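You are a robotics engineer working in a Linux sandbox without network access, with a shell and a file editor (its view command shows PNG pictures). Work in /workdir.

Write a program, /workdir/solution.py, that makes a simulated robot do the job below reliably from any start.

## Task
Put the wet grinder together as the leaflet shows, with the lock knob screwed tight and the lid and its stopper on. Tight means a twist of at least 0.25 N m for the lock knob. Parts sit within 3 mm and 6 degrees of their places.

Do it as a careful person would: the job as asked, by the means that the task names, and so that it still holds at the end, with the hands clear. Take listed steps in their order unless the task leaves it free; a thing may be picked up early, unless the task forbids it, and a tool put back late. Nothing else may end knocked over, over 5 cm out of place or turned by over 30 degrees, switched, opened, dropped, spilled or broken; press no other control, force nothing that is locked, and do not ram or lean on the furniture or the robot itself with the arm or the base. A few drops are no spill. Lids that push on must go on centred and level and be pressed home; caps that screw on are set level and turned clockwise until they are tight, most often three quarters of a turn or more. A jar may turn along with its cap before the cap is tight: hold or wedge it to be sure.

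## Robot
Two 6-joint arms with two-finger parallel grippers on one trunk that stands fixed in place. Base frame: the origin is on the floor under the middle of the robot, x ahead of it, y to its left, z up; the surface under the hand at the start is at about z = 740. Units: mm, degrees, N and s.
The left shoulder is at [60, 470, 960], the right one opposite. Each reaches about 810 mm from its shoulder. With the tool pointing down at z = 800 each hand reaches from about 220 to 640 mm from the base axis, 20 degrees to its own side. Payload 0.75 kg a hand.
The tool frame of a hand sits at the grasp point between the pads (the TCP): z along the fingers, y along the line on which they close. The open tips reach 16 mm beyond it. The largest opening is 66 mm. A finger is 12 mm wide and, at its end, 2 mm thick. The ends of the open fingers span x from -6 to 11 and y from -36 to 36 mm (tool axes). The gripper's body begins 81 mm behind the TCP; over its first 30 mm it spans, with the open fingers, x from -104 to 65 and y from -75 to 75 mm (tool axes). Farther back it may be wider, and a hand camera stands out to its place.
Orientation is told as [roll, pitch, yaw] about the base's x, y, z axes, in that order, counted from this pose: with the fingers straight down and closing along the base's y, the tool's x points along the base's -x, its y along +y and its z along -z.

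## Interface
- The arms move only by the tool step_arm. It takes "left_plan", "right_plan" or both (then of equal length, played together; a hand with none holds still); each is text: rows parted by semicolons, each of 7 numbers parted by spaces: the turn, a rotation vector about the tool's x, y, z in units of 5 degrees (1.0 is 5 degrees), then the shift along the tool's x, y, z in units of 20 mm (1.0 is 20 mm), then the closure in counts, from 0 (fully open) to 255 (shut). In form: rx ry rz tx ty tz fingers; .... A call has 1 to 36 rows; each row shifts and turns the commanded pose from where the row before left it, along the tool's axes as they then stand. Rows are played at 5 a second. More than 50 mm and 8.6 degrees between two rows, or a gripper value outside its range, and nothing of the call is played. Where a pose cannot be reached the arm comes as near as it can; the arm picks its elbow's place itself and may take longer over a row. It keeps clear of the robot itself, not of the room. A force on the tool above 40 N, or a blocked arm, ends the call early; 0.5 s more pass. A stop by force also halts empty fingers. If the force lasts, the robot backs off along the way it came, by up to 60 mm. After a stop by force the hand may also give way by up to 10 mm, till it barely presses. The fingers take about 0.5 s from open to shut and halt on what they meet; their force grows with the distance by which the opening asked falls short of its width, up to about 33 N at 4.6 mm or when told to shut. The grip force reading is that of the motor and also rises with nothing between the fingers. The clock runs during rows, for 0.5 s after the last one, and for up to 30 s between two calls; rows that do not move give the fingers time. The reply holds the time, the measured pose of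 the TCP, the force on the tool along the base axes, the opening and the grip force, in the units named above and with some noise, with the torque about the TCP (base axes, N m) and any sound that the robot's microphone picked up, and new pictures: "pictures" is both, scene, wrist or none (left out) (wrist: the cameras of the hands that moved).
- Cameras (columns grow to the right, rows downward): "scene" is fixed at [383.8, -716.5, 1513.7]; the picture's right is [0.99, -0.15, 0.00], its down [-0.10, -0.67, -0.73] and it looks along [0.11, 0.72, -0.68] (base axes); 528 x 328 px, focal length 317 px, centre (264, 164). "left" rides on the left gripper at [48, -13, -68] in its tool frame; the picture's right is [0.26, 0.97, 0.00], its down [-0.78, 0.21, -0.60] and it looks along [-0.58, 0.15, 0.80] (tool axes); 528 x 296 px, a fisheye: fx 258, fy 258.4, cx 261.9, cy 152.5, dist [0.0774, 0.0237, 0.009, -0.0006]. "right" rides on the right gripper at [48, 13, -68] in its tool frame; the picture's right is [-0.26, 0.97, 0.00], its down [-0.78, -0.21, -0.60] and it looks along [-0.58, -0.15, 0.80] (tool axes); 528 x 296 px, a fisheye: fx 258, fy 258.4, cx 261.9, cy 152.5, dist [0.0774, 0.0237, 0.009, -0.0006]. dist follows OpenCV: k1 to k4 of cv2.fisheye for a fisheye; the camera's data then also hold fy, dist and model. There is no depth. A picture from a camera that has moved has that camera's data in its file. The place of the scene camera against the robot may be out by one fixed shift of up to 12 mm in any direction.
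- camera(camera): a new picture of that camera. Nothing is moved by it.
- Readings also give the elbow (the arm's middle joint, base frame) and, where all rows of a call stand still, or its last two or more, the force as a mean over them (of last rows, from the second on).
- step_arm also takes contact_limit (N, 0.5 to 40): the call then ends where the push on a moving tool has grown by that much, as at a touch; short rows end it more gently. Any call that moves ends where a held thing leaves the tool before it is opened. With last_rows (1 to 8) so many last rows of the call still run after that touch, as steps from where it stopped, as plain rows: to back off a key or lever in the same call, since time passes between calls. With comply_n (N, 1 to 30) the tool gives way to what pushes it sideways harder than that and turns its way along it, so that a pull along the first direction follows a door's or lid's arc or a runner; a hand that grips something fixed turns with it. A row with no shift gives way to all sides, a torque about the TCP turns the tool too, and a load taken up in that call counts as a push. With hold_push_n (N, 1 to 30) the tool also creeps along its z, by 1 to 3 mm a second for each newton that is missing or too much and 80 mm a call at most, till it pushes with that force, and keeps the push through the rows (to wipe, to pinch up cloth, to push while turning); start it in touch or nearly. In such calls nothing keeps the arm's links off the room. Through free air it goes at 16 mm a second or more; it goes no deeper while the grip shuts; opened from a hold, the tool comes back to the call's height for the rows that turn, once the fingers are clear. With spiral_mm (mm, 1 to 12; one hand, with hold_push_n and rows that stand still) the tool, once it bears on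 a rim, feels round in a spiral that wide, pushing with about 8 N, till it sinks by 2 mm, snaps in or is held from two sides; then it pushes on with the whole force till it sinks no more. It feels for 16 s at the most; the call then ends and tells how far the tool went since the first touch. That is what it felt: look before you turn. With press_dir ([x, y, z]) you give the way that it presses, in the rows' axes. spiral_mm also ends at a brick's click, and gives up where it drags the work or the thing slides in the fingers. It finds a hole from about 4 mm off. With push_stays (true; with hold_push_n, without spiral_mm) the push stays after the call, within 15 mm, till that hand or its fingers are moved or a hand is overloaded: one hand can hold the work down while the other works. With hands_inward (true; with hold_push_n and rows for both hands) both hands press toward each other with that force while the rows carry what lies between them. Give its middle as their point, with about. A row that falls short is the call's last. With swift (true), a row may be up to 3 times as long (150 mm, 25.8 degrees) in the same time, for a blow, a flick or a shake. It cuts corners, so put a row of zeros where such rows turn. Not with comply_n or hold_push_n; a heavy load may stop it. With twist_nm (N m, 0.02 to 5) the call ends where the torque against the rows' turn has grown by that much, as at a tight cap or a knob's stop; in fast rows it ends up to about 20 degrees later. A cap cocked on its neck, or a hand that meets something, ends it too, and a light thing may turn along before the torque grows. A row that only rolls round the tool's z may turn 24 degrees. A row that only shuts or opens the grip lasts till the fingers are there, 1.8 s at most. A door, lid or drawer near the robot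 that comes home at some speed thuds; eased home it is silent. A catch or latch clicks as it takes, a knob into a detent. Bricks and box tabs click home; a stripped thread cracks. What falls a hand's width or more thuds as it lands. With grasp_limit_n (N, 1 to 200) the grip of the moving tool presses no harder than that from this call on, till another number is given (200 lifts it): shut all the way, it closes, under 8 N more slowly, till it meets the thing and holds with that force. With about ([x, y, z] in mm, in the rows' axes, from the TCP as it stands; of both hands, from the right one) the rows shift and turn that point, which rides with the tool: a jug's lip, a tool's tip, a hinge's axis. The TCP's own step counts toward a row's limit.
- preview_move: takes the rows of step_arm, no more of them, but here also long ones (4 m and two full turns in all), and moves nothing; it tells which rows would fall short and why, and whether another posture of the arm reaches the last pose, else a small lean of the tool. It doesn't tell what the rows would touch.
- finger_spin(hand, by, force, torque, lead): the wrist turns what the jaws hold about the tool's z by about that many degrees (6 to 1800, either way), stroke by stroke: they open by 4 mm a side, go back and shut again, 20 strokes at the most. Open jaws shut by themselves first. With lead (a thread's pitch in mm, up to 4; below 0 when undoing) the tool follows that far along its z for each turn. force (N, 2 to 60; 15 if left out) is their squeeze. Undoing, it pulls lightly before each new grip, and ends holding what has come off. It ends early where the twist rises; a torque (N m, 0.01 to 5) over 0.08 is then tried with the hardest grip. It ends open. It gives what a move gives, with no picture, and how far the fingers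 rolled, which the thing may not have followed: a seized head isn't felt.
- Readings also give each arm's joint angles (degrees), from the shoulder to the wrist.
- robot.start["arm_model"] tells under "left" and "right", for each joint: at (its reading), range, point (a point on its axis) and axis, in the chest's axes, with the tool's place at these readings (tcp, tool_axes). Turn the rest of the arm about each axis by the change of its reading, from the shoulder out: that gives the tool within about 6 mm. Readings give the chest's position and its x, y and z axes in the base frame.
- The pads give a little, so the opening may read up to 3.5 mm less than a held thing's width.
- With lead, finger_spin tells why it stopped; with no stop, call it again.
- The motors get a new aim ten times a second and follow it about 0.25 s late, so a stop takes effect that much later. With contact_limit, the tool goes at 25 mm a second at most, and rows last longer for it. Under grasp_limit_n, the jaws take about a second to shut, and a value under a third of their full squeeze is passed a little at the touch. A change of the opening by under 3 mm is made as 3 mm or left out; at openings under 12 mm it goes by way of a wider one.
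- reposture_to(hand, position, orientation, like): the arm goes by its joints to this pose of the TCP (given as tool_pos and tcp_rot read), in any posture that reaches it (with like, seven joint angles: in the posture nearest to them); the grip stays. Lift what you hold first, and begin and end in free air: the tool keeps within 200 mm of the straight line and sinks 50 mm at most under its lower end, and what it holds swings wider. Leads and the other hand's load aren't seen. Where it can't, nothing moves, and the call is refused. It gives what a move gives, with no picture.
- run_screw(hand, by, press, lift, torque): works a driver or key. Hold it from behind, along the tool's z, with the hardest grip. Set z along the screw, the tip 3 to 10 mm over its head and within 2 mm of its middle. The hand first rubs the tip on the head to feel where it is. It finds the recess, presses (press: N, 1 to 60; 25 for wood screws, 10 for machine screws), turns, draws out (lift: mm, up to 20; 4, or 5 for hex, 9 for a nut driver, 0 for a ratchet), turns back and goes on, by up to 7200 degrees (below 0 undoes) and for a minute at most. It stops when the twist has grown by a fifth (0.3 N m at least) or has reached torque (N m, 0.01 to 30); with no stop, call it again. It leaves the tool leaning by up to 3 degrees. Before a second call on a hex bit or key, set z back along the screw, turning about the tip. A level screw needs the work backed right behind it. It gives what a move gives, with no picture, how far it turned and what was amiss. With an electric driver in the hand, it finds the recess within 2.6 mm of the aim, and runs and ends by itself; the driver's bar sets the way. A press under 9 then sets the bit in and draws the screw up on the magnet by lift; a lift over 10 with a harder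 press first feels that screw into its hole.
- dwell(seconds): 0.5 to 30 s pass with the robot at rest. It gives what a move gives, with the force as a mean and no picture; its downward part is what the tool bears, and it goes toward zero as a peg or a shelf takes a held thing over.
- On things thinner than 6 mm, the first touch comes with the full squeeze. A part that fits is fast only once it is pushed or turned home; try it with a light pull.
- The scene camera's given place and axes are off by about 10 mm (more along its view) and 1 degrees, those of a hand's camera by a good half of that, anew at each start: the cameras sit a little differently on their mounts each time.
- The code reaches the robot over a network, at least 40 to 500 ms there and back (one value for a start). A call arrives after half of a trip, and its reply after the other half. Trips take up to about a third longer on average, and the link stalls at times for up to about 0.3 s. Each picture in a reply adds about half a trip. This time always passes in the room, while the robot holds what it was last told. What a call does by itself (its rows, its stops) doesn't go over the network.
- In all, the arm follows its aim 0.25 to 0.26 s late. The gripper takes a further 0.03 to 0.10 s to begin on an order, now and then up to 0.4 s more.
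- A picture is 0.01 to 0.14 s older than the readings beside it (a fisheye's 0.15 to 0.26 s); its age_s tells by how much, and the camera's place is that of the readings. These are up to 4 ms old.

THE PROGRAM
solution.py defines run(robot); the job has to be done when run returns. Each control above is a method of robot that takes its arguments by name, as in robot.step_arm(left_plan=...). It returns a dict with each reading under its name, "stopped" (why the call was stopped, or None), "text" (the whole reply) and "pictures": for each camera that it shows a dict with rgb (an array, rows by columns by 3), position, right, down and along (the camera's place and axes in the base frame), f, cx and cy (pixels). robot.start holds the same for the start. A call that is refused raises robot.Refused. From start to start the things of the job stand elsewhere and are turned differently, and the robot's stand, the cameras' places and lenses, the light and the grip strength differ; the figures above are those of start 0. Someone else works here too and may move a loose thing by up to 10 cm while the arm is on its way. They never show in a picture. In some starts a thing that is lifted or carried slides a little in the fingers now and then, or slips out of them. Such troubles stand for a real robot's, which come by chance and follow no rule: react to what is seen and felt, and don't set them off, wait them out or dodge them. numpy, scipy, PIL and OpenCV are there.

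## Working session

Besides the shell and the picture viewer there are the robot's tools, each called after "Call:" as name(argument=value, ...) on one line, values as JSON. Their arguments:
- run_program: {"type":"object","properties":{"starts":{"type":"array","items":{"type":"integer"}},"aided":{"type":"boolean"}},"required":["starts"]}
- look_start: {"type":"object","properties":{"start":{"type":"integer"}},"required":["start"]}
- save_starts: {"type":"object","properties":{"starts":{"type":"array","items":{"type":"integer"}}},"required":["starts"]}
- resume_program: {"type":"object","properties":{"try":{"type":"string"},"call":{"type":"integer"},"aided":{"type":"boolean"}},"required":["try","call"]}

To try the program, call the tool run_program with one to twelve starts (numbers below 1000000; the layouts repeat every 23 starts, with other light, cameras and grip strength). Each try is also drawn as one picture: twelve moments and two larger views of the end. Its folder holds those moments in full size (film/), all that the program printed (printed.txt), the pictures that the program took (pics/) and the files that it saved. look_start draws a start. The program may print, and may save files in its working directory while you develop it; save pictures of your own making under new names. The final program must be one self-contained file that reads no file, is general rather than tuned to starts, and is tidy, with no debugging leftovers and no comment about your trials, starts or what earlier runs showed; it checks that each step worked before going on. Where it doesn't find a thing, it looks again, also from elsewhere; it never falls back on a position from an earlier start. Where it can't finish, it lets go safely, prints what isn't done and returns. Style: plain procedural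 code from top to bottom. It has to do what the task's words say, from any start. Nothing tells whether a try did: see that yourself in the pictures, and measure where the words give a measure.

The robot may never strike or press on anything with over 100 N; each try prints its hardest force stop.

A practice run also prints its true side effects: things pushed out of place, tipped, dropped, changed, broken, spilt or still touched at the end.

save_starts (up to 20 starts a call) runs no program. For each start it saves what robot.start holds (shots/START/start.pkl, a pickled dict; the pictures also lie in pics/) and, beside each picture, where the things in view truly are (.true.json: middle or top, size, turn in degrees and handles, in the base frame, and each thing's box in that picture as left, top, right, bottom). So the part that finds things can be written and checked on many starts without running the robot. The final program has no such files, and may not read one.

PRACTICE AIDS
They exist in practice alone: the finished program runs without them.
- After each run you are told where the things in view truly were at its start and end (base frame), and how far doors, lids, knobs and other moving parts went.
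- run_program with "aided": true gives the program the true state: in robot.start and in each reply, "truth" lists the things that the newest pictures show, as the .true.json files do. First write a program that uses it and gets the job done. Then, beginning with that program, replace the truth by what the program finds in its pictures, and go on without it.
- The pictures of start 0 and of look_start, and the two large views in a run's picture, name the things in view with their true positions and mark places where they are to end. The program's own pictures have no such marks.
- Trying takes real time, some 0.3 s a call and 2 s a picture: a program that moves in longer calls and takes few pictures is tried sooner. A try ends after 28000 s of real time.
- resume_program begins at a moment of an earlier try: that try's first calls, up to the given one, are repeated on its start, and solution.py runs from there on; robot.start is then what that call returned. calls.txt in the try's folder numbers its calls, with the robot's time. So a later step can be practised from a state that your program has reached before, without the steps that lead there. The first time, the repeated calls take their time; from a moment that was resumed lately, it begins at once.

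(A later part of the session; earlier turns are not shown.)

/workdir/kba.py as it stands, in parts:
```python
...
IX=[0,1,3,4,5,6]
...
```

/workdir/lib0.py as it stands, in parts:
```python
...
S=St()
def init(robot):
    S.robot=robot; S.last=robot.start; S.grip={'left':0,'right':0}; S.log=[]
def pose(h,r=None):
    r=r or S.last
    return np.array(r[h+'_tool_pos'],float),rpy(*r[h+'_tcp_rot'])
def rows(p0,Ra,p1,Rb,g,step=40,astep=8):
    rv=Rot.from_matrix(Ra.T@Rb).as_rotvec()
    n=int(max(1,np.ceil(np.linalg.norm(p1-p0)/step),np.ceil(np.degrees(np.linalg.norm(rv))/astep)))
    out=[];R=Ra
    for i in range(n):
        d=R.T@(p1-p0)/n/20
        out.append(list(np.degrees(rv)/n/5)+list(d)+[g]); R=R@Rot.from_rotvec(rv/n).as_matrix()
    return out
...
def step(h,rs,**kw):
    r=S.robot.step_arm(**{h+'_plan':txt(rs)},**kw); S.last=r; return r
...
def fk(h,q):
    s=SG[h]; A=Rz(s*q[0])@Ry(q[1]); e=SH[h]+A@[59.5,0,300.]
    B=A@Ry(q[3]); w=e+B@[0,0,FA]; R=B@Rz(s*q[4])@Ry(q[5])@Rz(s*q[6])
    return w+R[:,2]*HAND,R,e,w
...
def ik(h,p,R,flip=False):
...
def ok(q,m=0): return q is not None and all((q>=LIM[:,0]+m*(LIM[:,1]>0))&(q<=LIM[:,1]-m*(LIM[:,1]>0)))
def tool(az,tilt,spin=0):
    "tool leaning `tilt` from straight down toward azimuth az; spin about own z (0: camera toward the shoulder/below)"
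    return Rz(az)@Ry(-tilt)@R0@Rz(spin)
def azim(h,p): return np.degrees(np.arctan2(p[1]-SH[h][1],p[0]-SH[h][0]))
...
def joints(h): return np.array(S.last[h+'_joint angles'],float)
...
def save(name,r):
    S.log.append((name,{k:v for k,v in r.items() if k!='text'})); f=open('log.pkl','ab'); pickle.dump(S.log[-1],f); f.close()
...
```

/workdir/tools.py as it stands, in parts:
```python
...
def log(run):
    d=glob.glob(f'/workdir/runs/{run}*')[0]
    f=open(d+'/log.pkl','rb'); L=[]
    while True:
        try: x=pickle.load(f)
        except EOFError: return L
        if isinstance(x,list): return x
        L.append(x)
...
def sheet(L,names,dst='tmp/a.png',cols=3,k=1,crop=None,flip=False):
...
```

```bash
cd /workdir; python3 -c "
from tools import *
L=log('008'); print(len(L)); sheet(L,[0,1,3,5,7,9,11,13,15,18,25,27],cols=3,k=1,flip=True)
"
```

```text
41
```

View /workdir/tmp/a.png

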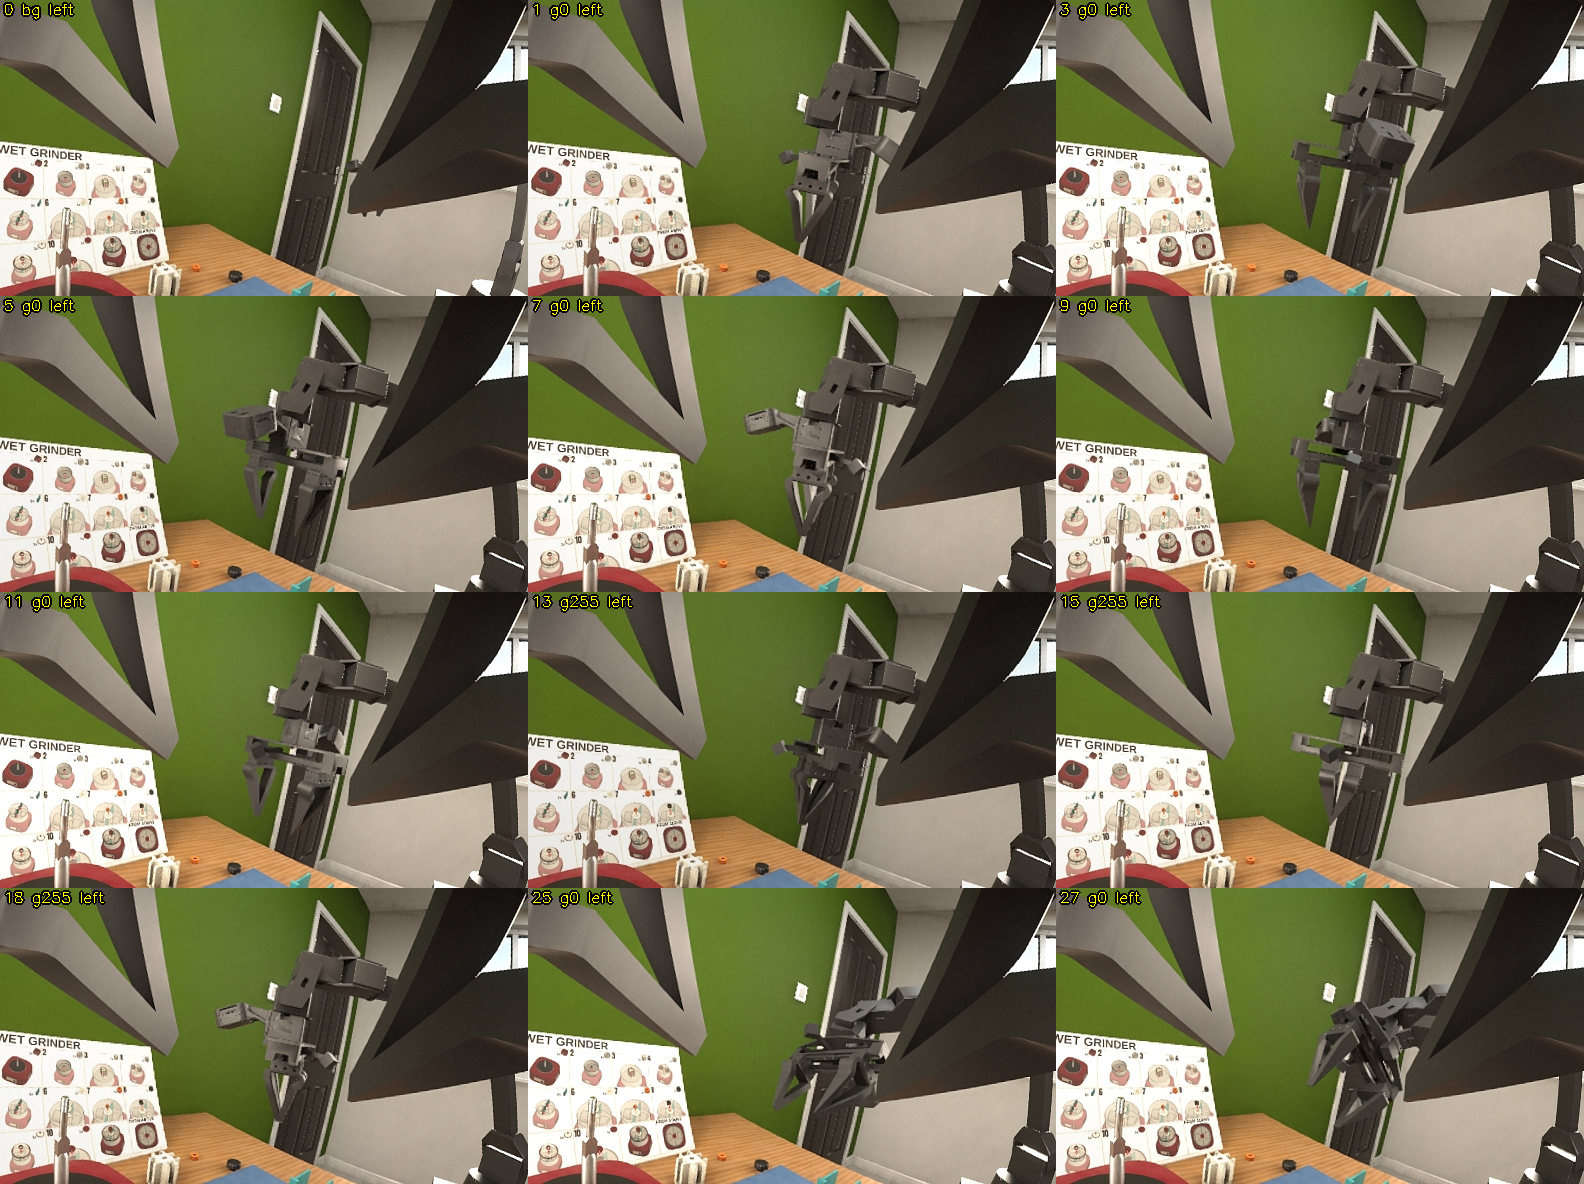

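```bash
cd /workdir; cat > /tmp/main.py <<'EOF'
def cmove(h,qs,name='',**kw):
    p,R=S.cmd[h]; rs=[]
    for q in qs:
        p1,R1=fk(h,q)[:2]; rs+=rows(p,R,p1,R1,S.grip[h],45,8); p,R=p1,R1
    r=step(h,rs,**kw); S.cmd[h]=(p,R)
    save(name,dict(q=np.array(qs[-1]),m=joints(h),pose=pose(h),F=r[h+'_ft_force'],T=r[h+'_wrist_torque'],t=r['t'],h=h)); return r
def line(q0,q1,n): return [q0+(q1-q0)*(i+1)/n for i in range(n)]
def run(robot):
    init(robot); h='left'
    S.cmd={k:pose(k) for k in('left','right')}
    q=joints(h); p=np.array([470,130,1070.])
    q1=ik(h,p,tool(azim(h,p),28)); cmove(h,line(q,q1,15),'go'); q=q1
    for k in range(3): cmove(h,[q],'rest')
    for j in (0,1,3,4,5,6):
        d=np.zeros(7); d[j]=.25 if j<4 else .4
        for s in [1]*6+[-1]*12+[1]*6:
            q=q+s*d; cmove(h,[q],'j%d'%j)
    rng=np.random.default_rng(0)
    for k in range(40):
        p=rng.uniform([300,200,950],[600,550,1100]); q1=ik(h,p,tool(azim(h,p)+rng.uniform(-50,50),rng.uniform(0,60),rng.uniform(-100,100)))
        if not ok(q1,5) or q1[5]<15 or q1[3]<22: continue
        if min(fk(h,q+(q1-q)*s)[0][2]-(1050 if np.hypot(*(fk(h,q+(q1-q)*s)[0][:2]-[500,86]))<170 else 930) for s in np.linspace(0,1,10))<0: continue
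        cmove(h,line(q,q1,int(np.abs(q1-q).max()/6)+2)[:17],'r'); cmove(h,[q1],'r2'); q=q1
        d=rng.normal(size=7)*[1,1,0,1,2,2,2]
        q=q+d; cmove(h,[q],'r3'); cmove(h,[q],'r4')
EOF
cat lib0.py /tmp/main.py > solution.py
```

```text
(no output)
```

Call:
run_program(starts=[0,1])

```text
start 0: the program ran to its end; ended at 128 s after 152 calls; force stops 0; side effects: none; picture: runs/009_start0/film.png
truly, at the start (base frame, mm): grinder base middle [500.0, 86.0, 875.0], turned -76.0 degrees; grinder drum middle [390.0, 421.0, 795.0], turned 86.0 degrees; roller holder middle [680.0, -166.0, 771.0], turned 92.0 degrees; stone roller middle [419.0, -137.0, 782.0], turned -90.0 degrees; batter wiper middle [390.0, -368.0, 785.0], turned -90.0 degrees; stone roller middle [419.0, -242.0, 782.0], turned -90.0 degrees; batter wiper middle [450.0, -368.0, 785.0], turned -90.0 degrees; pressure plate middle [576.0, -198.0, 756.0], turned 180.0 degrees; buffer ring middle [736.0, -302.0, 746.0], turned -155.0 degrees; grinder lid middle [645.0, 496.0, 792.0], turned 73.0 degrees; lid stopper middle [508.0, -305.0, 763.0], turned 90.0 degrees; lock knob middle [643.0, -360.0, 752.0], turned 77.0 degrees; draining board middle [490.0, -260.0, 751.0], turned -90.0 degrees
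truly, at the end (base frame, mm): grinder base middle [577.0, 43.0, 875.0], turned -76.0 degrees; grinder drum middle [390.0, 421.0, 795.0], turned 86.0 degrees; roller holder middle [680.0, -166.0, 771.0], turned 92.0 degrees; stone roller middle [419.0, -137.0, 782.0], turned -90.0 degrees; batter wiper middle [390.0, -368.0, 785.0], turned -90.0 degrees; stone roller middle [419.0, -242.0, 782.0], turned -90.0 degrees; batter wiper middle [450.0, -368.0, 785.0], turned -90.0 degrees; pressure plate middle [576.0, -198.0, 756.0], turned 180.0 degrees; buffer ring middle [736.0, -302.0, 746.0], turned -155.0 degrees; grinder lid middle [645.0, 496.0, 792.0], turned 73.0 degrees; lid stopper middle [508.0, -305.0, 763.0], turned 90.0 degrees; lock knob middle [643.0, -360.0, 752.0], turned 77.0 degrees; draining board middle [490.0, -260.0, 751.0], turned -90.0 degrees; draining board middle [510.0, 414.0, 744.0], turned -94.0 degrees

start 1: the program ran to its end; ended at 137 s after 152 calls; force stops 0; side effects: none; picture: runs/009_start1/film.png
truly, at the start (base frame, mm): grinder base middle [518.0, 92.0, 875.0], turned 93.0 degrees; grinder drum middle [392.0, 411.0, 795.0], turned 83.0 degrees; roller holder middle [648.0, -122.0, 776.0], turned 15.0 degrees; stone roller middle [419.0, -137.0, 782.0], turned -90.0 degrees; batter wiper middle [390.0, -368.0, 785.0], turned -90.0 degrees; stone roller middle [419.0, -242.0, 782.0], turned -90.0 degrees; batter wiper middle [450.0, -368.0, 785.0], turned -90.0 degrees; pressure plate middle [650.0, -247.0, 752.0], turned -51.0 degrees; buffer ring middle [753.0, -295.0, 746.0], turned 17.0 degrees; grinder lid middle [632.0, 380.0, 792.0], turned 83.0 degrees; lid stopper middle [529.0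, -329.0, 763.0], turned -163.0 degrees; lock knob middle [574.0, -400.0, 760.0], turned 34.0 degrees; draining board middle [490.0, -260.0, 751.0], turned -90.0 degrees
truly, at the end (base frame, mm): grinder base middle [518.0, 92.0, 875.0], turned 93.0 degrees; grinder drum middle [392.0, 411.0, 795.0], turned 83.0 degrees; roller holder middle [648.0, -122.0, 776.0], turned 15.0 degrees; stone roller middle [419.0, -137.0, 782.0], turned -90.0 degrees; batter wiper middle [390.0, -368.0, 785.0], turned -90.0 degrees; stone roller middle [419.0, -242.0, 782.0], turned -90.0 degrees; batter wiper middle [450.0, -368.0, 785.0], turned -90.0 degrees; pressure plate middle [650.0, -247.0, 752.0], turned -51.0 degrees; buffer ring middle [753.0, -295.0, 746.0], turned 17.0 degrees; grinder lid middle [632.0, 380.0, 792.0], turned 83.0 degrees; lid stopper middle [529.0, -329.0, 763.0], turned -163.0 degrees; lock knob middle [574.0, -400.0, 760.0], turned 34.0 degrees; draining board middle [490.0, -260.0, 751.0], turned -90.0 degrees; draining board middle [511.0, 396.0, 744.0], turned -97.0 degrees; wet grinder leaflet middle [907.0, 38.0, 873.0], turned -91.0 degrees
```

```bash
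cd /workdir; cat > /tmp/k.py <<'EOF'
import sys; sys.path.insert(0,'/workdir')
from kba import *
for run in ('009_start0','009_start1'):
    L=log(run)
    for n,r in L[:4]: print(n,r['q'],ik('left',*r['pose'])-r['q'])
    for j in (0,1,3,4,5,6):
        D=np.array([np.r_[r['q'][j],ik('left',*r['pose'])[j]] for n,r in L if n=='j%d'%j]); print(j,'cmd',D[:,0]-D[5,0]); print('  got',D[:,1]-D[5,0])
    if run[-1]=='0':
      for n,r in L:
        if n[0]=='r' and n!='rest' and n!='r': print(n,r['q'].round(0),(ik('left',*r['pose'])-r['q'])[IX],r['F'])
EOF
python3 /tmp/k.py | head -90
```

```text
go [39.67 15.86  0.   71.47  0.   64.67  0.  ] [ 0.44 -0.12  0.    0.13  0.07  0.59  0.24]
rest [39.67 15.86  0.   71.47  0.   64.67  0.  ] [ 0.43 -0.11  0.    0.13  0.07  0.49  0.24]
rest [39.67 15.86  0.   71.47  0.   64.67  0.  ] [ 0.41 -0.11  0.    0.12  0.08  0.49  0.22]
rest [39.67 15.86  0.   71.47  0.   64.67  0.  ] [ 0.38 -0.01  0.   -0.04  0.09  0.55  0.18]
0 cmd [-1.25 -1.   -0.75 -0.5  -0.25  0.   -0.25 -0.5  -0.75 -1.   -1.25 -1.5  -1.75 -2.   -2.25 -2.5  -2.75 -3.   -2.75 -2.5  -2.25 -2.   -1.75 -1.5 ]
  got [-1.07 -1.09 -1.06 -0.94 -0.66 -0.42 -0.35 -0.41 -0.51 -0.77 -1.01 -1.18 -1.44 -1.7  -2.04 -2.13 -2.59 -2.78 -2.78 -2.8  -2.76 -2.35 -2.36 -2.11]
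1 cmd [-1.25 -1.   -0.75 -0.5  -0.25  0.   -0.25 -0.5  -0.75 -1.   -1.25 -1.5  -1.75 -2.   -2.25 -2.5  -2.75 -3.   -2.75 -2.5  -2.25 -2.   -1.75 -1.5 ]
  got [-1.35 -1.34 -1.08 -0.81 -0.72 -0.24 -0.22 -0.28 -0.24 -0.23 -0.28 -0.3  -0.54 -0.9  -1.18 -1.24 -1.47 -1.7  -1.85 -1.87 -1.88 -1.85 -1.87 -1.8 ]
3 cmd [-1.25 -1.   -0.75 -0.5  -0.25  0.   -0.25 -0.5  -0.75 -1.   -1.25 -1.5  -1.75 -2.   -2.25 -2.5  -2.75 -3.   -2.75 -2.5  -2.25 -2.   -1.75 -1.5 ]
  got [-1.49 -1.43 -1.51 -1.08 -0.94 -0.96 -0.96 -0.91 -0.95 -0.92 -1.51 -1.65 -1.84 -1.92 -2.27 -2.71 -2.81 -2.81 -2.8  -2.55 -2.3  -2.28 -2.22 -2.05]
4 cmd [-2.  -1.6 -1.2 -0.8 -0.4  0.  -0.4 -0.8 -1.2 -1.6 -2.  -2.4 -2.8 -3.2 -3.6 -4.  -4.4 -4.8 -4.4 -4.  -3.6 -3.2 -2.8 -2.4]
  got [-2.31 -1.51 -1.45 -0.9  -0.56 -0.06 -0.13 -0.84 -0.83 -1.7  -1.63 -1.91 -2.64 -2.64 -3.31 -3.49 -3.78 -4.45 -4.18 -4.01 -3.39 -3.27 -2.66 -2.05]
5 cmd [-2.  -1.6 -1.2 -0.8 -0.4  0.  -0.4 -0.8 -1.2 -1.6 -2.  -2.4 -2.8 -3.2 -3.6 -4.  -4.4 -4.8 -4.4 -4.  -3.6 -3.2 -2.8 -2.4]
  got [-1.69 -1.47 -1.26 -0.36 -0.06  0.02  0.   -0.16 -0.28 -0.95 -1.3  -1.73 -2.45 -2.56 -3.3  -3.48 -3.6  -4.12 -4.2  -4.21 -3.41 -3.24 -2.76 -2.5 ]
6 cmd [-2.  -1.6 -1.2 -0.8 -0.4  0.  -0.4 -0.8 -1.2 -1.6 -2.  -2.4 -2.8 -3.2 -3.6 -4.  -4.4 -4.8 -4.4 -4.  -3.6 -3.2 -2.8 -2.4]
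  got [-2.13 -2.14 -1.62 -1.42 -0.83 -0.41 -0.5  -0.5  -0.85 -1.19 -1.71 -2.13 -2.22 -3.29 -3.28 -3.54 -4.35 -4.35 -4.35 -4.31 -3.97 -3.51 -3.21 -2.87]
r2 [ 16.  16.   0.  83.  46.  49. -73.] [ 0.04  0.01 -0.29  0.43  0.47 -0.08] [2.4, -1.1, 3.3]
r3 [ 17.  17.   0.  85.  45.  49. -72.] [-0.35 -0.39 -0.05  0.52 -0.16 -0.44] [1.4, 0.2, 2.1]
r4 [ 17.  17.   0.  85.  45.  49. -72.] [-0.37 -0.3  -0.    0.53 -0.09 -0.47] [0.1, 1.0, 1.6]
go [39.67 15.86  0.   71.47  0.   64.67  0.  ] [ 0.02 -0.4   0.   -0.11  0.13  0.2   0.11]
rest [39.67 15.86  0.   71.47  0.   64.67  0.  ] [ 0.04 -0.44  0.    0.02  0.05  0.02  0.07]
rest [39.67 15.86  0.   71.47  0.   64.67  0.  ] [ 0.03 -0.39  0.   -0.05  0.06  0.13  0.06]
rest [39.67 15.86  0.   71.47  0.   64.67  0.  ] [ 0.01 -0.39  0.   -0.01  0.07  0.1   0.04]
0 cmd [-1.25 -1.   -0.75 -0.5  -0.25  0.   -0.25 -0.5  -0.75 -1.   -1.25 -1.5  -1.75 -2.   -2.25 -2.5  -2.75 -3.   -2.75 -2.5  -2.25 -2.   -1.75 -1.5 ]
  got [-1.48 -1.48 -1.21 -0.96 -0.87 -0.53 -0.53 -0.55 -0.54 -0.74 -1.08 -1.11 -1.48 -1.71 -1.84 -2.23 -2.55 -2.85 -2.86 -2.83 -2.68 -2.29 -2.13 -2.05]
1 cmd [-1.25 -1.   -0.75 -0.5  -0.25  0.   -0.25 -0.5  -0.75 -1.   -1.25 -1.5  -1.75 -2.   -2.25 -2.5  -2.75 -3.   -2.75 -2.5  -2.25 -2.   -1.75 -1.5 ]
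  got [-1.56 -1.4  -1.04 -1.04 -0.45 -0.37 -0.37 -0.4  -0.36 -0.41 -0.41 -0.51 -0.59 -0.75 -1.08 -1.16 -1.47 -1.52 -1.54 -1.6  -1.54 -1.6  -1.6  -1.56]
3 cmd [-1.25 -1.   -0.75 -0.5  -0.25  0.   -0.25 -0.5  -0.75 -1.   -1.25 -1.5  -1.75 -2.   -2.25 -2.5  -2.75 -3.   -2.75 -2.5  -2.25 -2.   -1.75 -1.5 ]
  got [-1.53 -1.06 -0.95 -0.91 -0.61 -0.35 -0.33 -0.35 -0.51 -0.66 -0.93 -1.32 -1.34 -2.   -2.25 -2.31 -2.7  -2.83 -2.96 -2.85 -2.95 -2.43 -1.57 -1.59]
4 cmd [-2.  -1.6 -1.2 -0.8 -0.4  0.  -0.4 -0.8 -1.2 -1.6 -2.  -2.4 -2.8 -3.2 -3.6 -4.  -4.4 -4.8 -4.4 -4.  -3.6 -3.2 -2.8 -2.4]
  got [-2.34 -1.88 -1.52 -1.09 -0.63 -0.37 -0.32 -0.66 -0.97 -1.31 -1.77 -2.22 -2.49 -2.82 -3.24 -3.62 -4.08 -4.49 -4.49 -4.02 -3.29 -3.3  -2.85 -2.38]
5 cmd [-2.  -1.6 -1.2 -0.8 -0.4  0.  -0.4 -0.8 -1.2 -1.6 -2.  -2.4 -2.8 -3.2 -3.6 -4.  -4.4 -4.8 -4.4 -4.  -3.6 -3.2 -2.8 -2.4]
  got [-2.3  -2.14 -1.02 -0.69 -0.43 -0.12 -0.14 -0.33 -0.76 -0.83 -1.51 -1.91 -2.19 -2.96 -3.37 -3.91 -3.86 -4.03 -4.11 -3.56 -3.56 -3.41 -2.99 -2.21]
6 cmd [-2.  -1.6 -1.2 -0.8 -0.4  0.  -0.4 -0.8 -1.2 -1.6 -2.  -2.4 -2.8 -3.2 -3.6 -4.  -4.4 -4.8 -4.4 -4.  -3.6 -3.2 -2.8 -2.4]
  got [-2.36 -2.26 -2.26 -1.41 -0.96 -0.54 -0.63 -0.95 -0.99 -1.14 -1.36 -2.18 -2.43 -2.6  -3.43 -3.55 -4.29 -4.27 -4.27 -4.28 -4.01 -3.92 -3.28 -3.29]
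```

```bash
cd /workdir; ls; cat lib0.py; cat tools.py; cat geo.py
```

```text
errfit.py
geo.py
kba.py
lib0.py
pics
runs
sfm.py
shots
solution.py
start0
tmp
tools.py
import numpy as np, cv2, json, pickle
from scipy.spatial.transform import Rotation as Rot
np.set_printoptions(precision=1,suppress=True,linewidth=200)
R0=np.diag([-1.,1.,-1.])
def rpy(r,p,y): return Rot.from_euler('xyz',[r,p,y],degrees=True).as_matrix()@R0
def torpy(R): return Rot.from_matrix(R@R0.T).as_euler('xyz',degrees=True)
class St: pass
S=St()
def init(robot):
    S.robot=robot; S.last=robot.start; S.grip={'left':0,'right':0}; S.log=[]
def pose(h,r=None):
    r=r or S.last
    return np.array(r[h+'_tool_pos'],float),rpy(*r[h+'_tcp_rot'])
def rows(p0,Ra,p1,Rb,g,step=40,astep=8):
    rv=Rot.from_matrix(Ra.T@Rb).as_rotvec()
    n=int(max(1,np.ceil(np.linalg.norm(p1-p0)/step),np.ceil(np.degrees(np.linalg.norm(rv))/astep)))
    out=[];R=Ra
    for i in range(n):
        d=R.T@(p1-p0)/n/20
        out.append(list(np.degrees(rv)/n/5)+list(d)+[g]); R=R@Rot.from_rotvec(rv/n).as_matrix()
    return out
def txt(rs): return '; '.join(' '.join('%.4f'%v for v in r[:6])+' %d'%r[6] for r in rs)
def step(h,rs,**kw):
    r=S.robot.step_arm(**{h+'_plan':txt(rs)},**kw); S.last=r; return r
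def move(h,p,R,g=None,step_=40,show=True,**kw):
    if g is not None: S.grip[h]=g
    p0,Ra=pose(h); p=np.array(p,float)
    rs=rows(p0,Ra,p,R,S.grip[h],step_)
    r=step(h,rs,**kw)
    p1,R1=pose(h)
    if show: print(h,'to',p,torpy(R),'got',p1,torpy(R1),'F',r[h+'_ft_force'],r['stopped'],'J',r[h+'_joint angles'])
    return r
def cam(h):
    r=S.robot.camera(camera=h); return r
SH={'left':np.array([60.,470,960]),'right':np.array([60.,-470,960])}
SG={'left':-1.,'right':1.}
UA=np.hypot(59.5,300.); UOFF=np.degrees(np.arctan2(59.5,300.)); FA=300.; HAND=199.7
def Rz(a): a=np.radians(a); c,s=np.cos(a),np.sin(a); return np.array([[c,-s,0],[s,c,0],[0,0,1.]])
def Ry(a): a=np.radians(a); c,s=np.cos(a),np.sin(a); return np.array([[c,0,s],[0,1.,0],[-s,0,c]])
def Rx(a): a=np.radians(a); c,s=np.cos(a),np.sin(a); return np.array([[1.,0,0],[0,c,-s],[0,s,c]])
def fk(h,q):
    s=SG[h]; A=Rz(s*q[0])@Ry(q[1]); e=SH[h]+A@[59.5,0,300.]
    B=A@Ry(q[3]); w=e+B@[0,0,FA]; R=B@Rz(s*q[4])@Ry(q[5])@Rz(s*q[6])
    return w+R[:,2]*HAND,R,e,w
LIM=np.array([[-175,175],[-104,70],[0,0],[2,178],[-175,175],[-105,126],[-175,175.]])
def ik(h,p,R,flip=False):
    s=SG[h]; w=np.array(p)-R[:,2]*HAND-SH[h]; d=np.linalg.norm(w)
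    if d>=UA+FA: return None
    q1=np.degrees(np.arctan2(w[1],w[0])); r=np.hypot(w[0],w[1])
    bend=np.degrees(np.arccos((d*d-UA*UA-FA*FA)/(2*UA*FA)))
    a=np.degrees(np.arctan2(r,w[2]))-np.degrees(np.arctan2(FA*np.sin(np.radians(bend)),UA+FA*np.cos(np.radians(bend))))
    q2=a-UOFF; q4=bend+UOFF
    M=(Rz(q1)@Ry(q2+q4)).T@R
    q6=np.degrees(np.arccos(np.clip(M[2,2],-1,1))); q5=np.degrees(np.arctan2(M[1,2],M[0,2])); q7=np.degrees(np.arctan2(M[2,1],-M[2,0]))
    if flip: q6=-q6; q5+=180; q7+=180
    wr=lambda x:(x+180)%360-180
    return np.array([s*q1,q2,0,q4,wr(s*q5),q6,wr(s*q7)])
def ok(q,m=0): return q is not None and all((q>=LIM[:,0]+m*(LIM[:,1]>0))&(q<=LIM[:,1]-m*(LIM[:,1]>0)))
def tool(az,tilt,spin=0):
    "tool leaning `tilt` from straight down toward azimuth az; spin about own z (0: camera toward the shoulder/below)"
    return Rz(az)@Ry(-tilt)@R0@Rz(spin)
def azim(h,p): return np.degrees(np.arctan2(p[1]-SH[h][1],p[0]-SH[h][0]))
CAMP={'left':np.array([48,-13,-68.]),'right':np.array([48,13,-68.])}
CAMA={'left':np.array([-.578,.15,.802]),'right':np.array([-.578,-.15,.802])}
def joints(h): return np.array(S.last[h+'_joint angles'],float)
def jmove(h,q1,g=None,show=True,**kw):
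    if g is not None: S.grip[h]=g
    q0=joints(h); p,R=pose(h); rs=[]
    n=int(max(1,np.ceil(np.abs(q1-q0).max()/5),np.ceil(np.linalg.norm(fk(h,q1)[0]-p)/35)))
    for i in range(1,n+1):
        p1,R1=fk(h,q0+(q1-q0)*i/n)[:2]
        rs+=rows(p,R,p1,R1,S.grip[h],45,8); p,R=p1,R1
    while len(rs)>36: step(h,rs[:30]); rs=rs[30:]
    r=step(h,rs,**kw)
    if show: print(h,'jmove',q1,'got',joints(h),pose(h)[0]-p,'F',r[h+'_ft_force'],r['stopped'])
    return r
def goto(h,p,R,**kw):
    q=ik(h,p,R)
    if not ok(q): print('unreachable',h,p,q); return
    return jmove(h,q,**kw)
def lookpose(h,c,az,t,s,off):
    R=tool(azim(h,c)+az,t,s); return np.array(c,float)-R@np.array(off,float),R
def look(h,c,az,t,s,off=(-5,0,50),name='',pictures='wrist'):
    p,R=lookpose(h,c,az,t,s,off)
    r=goto(h,p,R,show=False)
    if r is None: return
    r=step(h,[[0]*6+[S.grip[h]]],pictures=pictures)
    save(name,r); return r
def save(name,r):
    S.log.append((name,{k:v for k,v in r.items() if k!='text'})); f=open('log.pkl','ab'); pickle.dump(S.log[-1],f); f.close()
def up(h,z):
    p,R=pose(h); q=ik(h,[p[0],p[1],z],R)
    if ok(q): return move(h,[p[0],p[1],z],R,show=False)
    p1=p-R[:,2]*60; p1[2]=z
    return goto(h,p1,R,show=False)
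import cv2, numpy as np, json, sys
def up(src,dst,k=3,crop=None):
    im=cv2.imread(src)
    if crop: x0,y0,x1,y1=crop; im=im[y0:y1,x0:x1]
    cv2.imwrite(dst,cv2.resize(im,None,fx=k,fy=k,interpolation=cv2.INTER_CUBIC))
def grid(srcs,dst,cols=2,k=1,labels=None):
    ims=[cv2.imread(s) if isinstance(s,str) else s for s in srcs]
    ims=[cv2.resize(i,None,fx=k,fy=k,interpolation=cv2.INTER_CUBIC if k>=1 else cv2.INTER_AREA) for i in ims]
    h=max(i.shape[0] for i in ims); w=max(i.shape[1] for i in ims)
    rows=(len(ims)+cols-1)//cols
    G=np.zeros((rows*h,cols*w,3),np.uint8)
    for n,i in enumerate(ims):
        i=i.copy()
        lab=labels[n] if labels else (srcs[n].split('/')[-1] if isinstance(srcs[n],str) else str(n))
        cv2.putText(i,str(lab),(3,14),0,0.5,(0,0,0),3); cv2.putText(i,str(lab),(3,14),0,0.5,(0,255,255),1)
        G[n//cols*h:n//cols*h+i.shape[0],n%cols*w:n%cols*w+i.shape[1]]=i
    cv2.imwrite(dst,G)
import pickle,glob
def log(run):
    d=glob.glob(f'/workdir/runs/{run}*')[0]
    f=open(d+'/log.pkl','rb'); L=[]
    while True:
        try: x=pickle.load(f)
        except EOFError: return L
        if isinstance(x,list): return x
        L.append(x)
def bgr(p): return np.ascontiguousarray(p['rgb'][:,:,::-1])
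def sheet(L,names,dst='tmp/a.png',cols=3,k=1,crop=None,flip=False):
    ims=[];labs=[]
    for i,(n,r) in enumerate(L):
        if n in names or i in names:
            for c,p in r.get('pictures',{}).items():
                im=bgr(p)
                if crop: im=im[crop[1]:crop[3],crop[0]:crop[2]]
                ims.append(im[::-1,::-1] if flip else im); labs.append(f'{i} {n} {c}')
    grid(ims,dst,cols,k,labs)
from lib0 import *
from tools import *
from scipy.optimize import least_squares
def camR(p): 
    R=np.array([p['right'],p['down'],p['along']],float).T
    u,s,v=np.linalg.svd(R); return u@v
def proj(p,X):
    X=np.atleast_2d(X)
    if 'dist' not in p: return X[:,:2]/X[:,2:]*p['f']+[p['cx'],p['cy']]
    r=np.hypot(X[:,0],X[:,1])+1e-9; th=np.arctan2(r,X[:,2]); k=p['dist']; t2=th*th
    d=th*(1+t2*(k[0]+t2*(k[1]+t2*(k[2]+t2*k[3]))))/r
    return np.c_[X[:,0]*d*p['f']+p['cx'],X[:,1]*d*p['fy']+p['cy']]
def unproj(p,uv):
    uv=np.atleast_2d(uv).astype(float)
    x=(uv[:,0]-p['cx'])/p['f']; y=(uv[:,1]-p['cy'])/p.get('fy',p['f'])
    if 'dist' not in p:
        d=np.c_[x,y,np.ones(len(x))]; return d/np.linalg.norm(d,axis=1)[:,None]
    r=np.hypot(x,y)+1e-12; k=p['dist']; th=r.copy()
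    for _ in range(8):
        t2=th*th; th-=(th*(1+t2*(k[0]+t2*(k[1]+t2*(k[2]+t2*k[3]))))-r)/(1+t2*(3*k[0]+t2*(5*k[1]+t2*(7*k[2]+9*t2*k[3]))))
    s=np.sin(th)/r
    return np.c_[x*s,y*s,np.cos(th)]
def corners(t):
    s=np.array(t['size'])/2; C=np.array([[a,b,c] for a in(-1,1) for b in(-1,1) for c in(-1,1)])*s
    return C@Rz(t['yaw']).T+t['centre']
```

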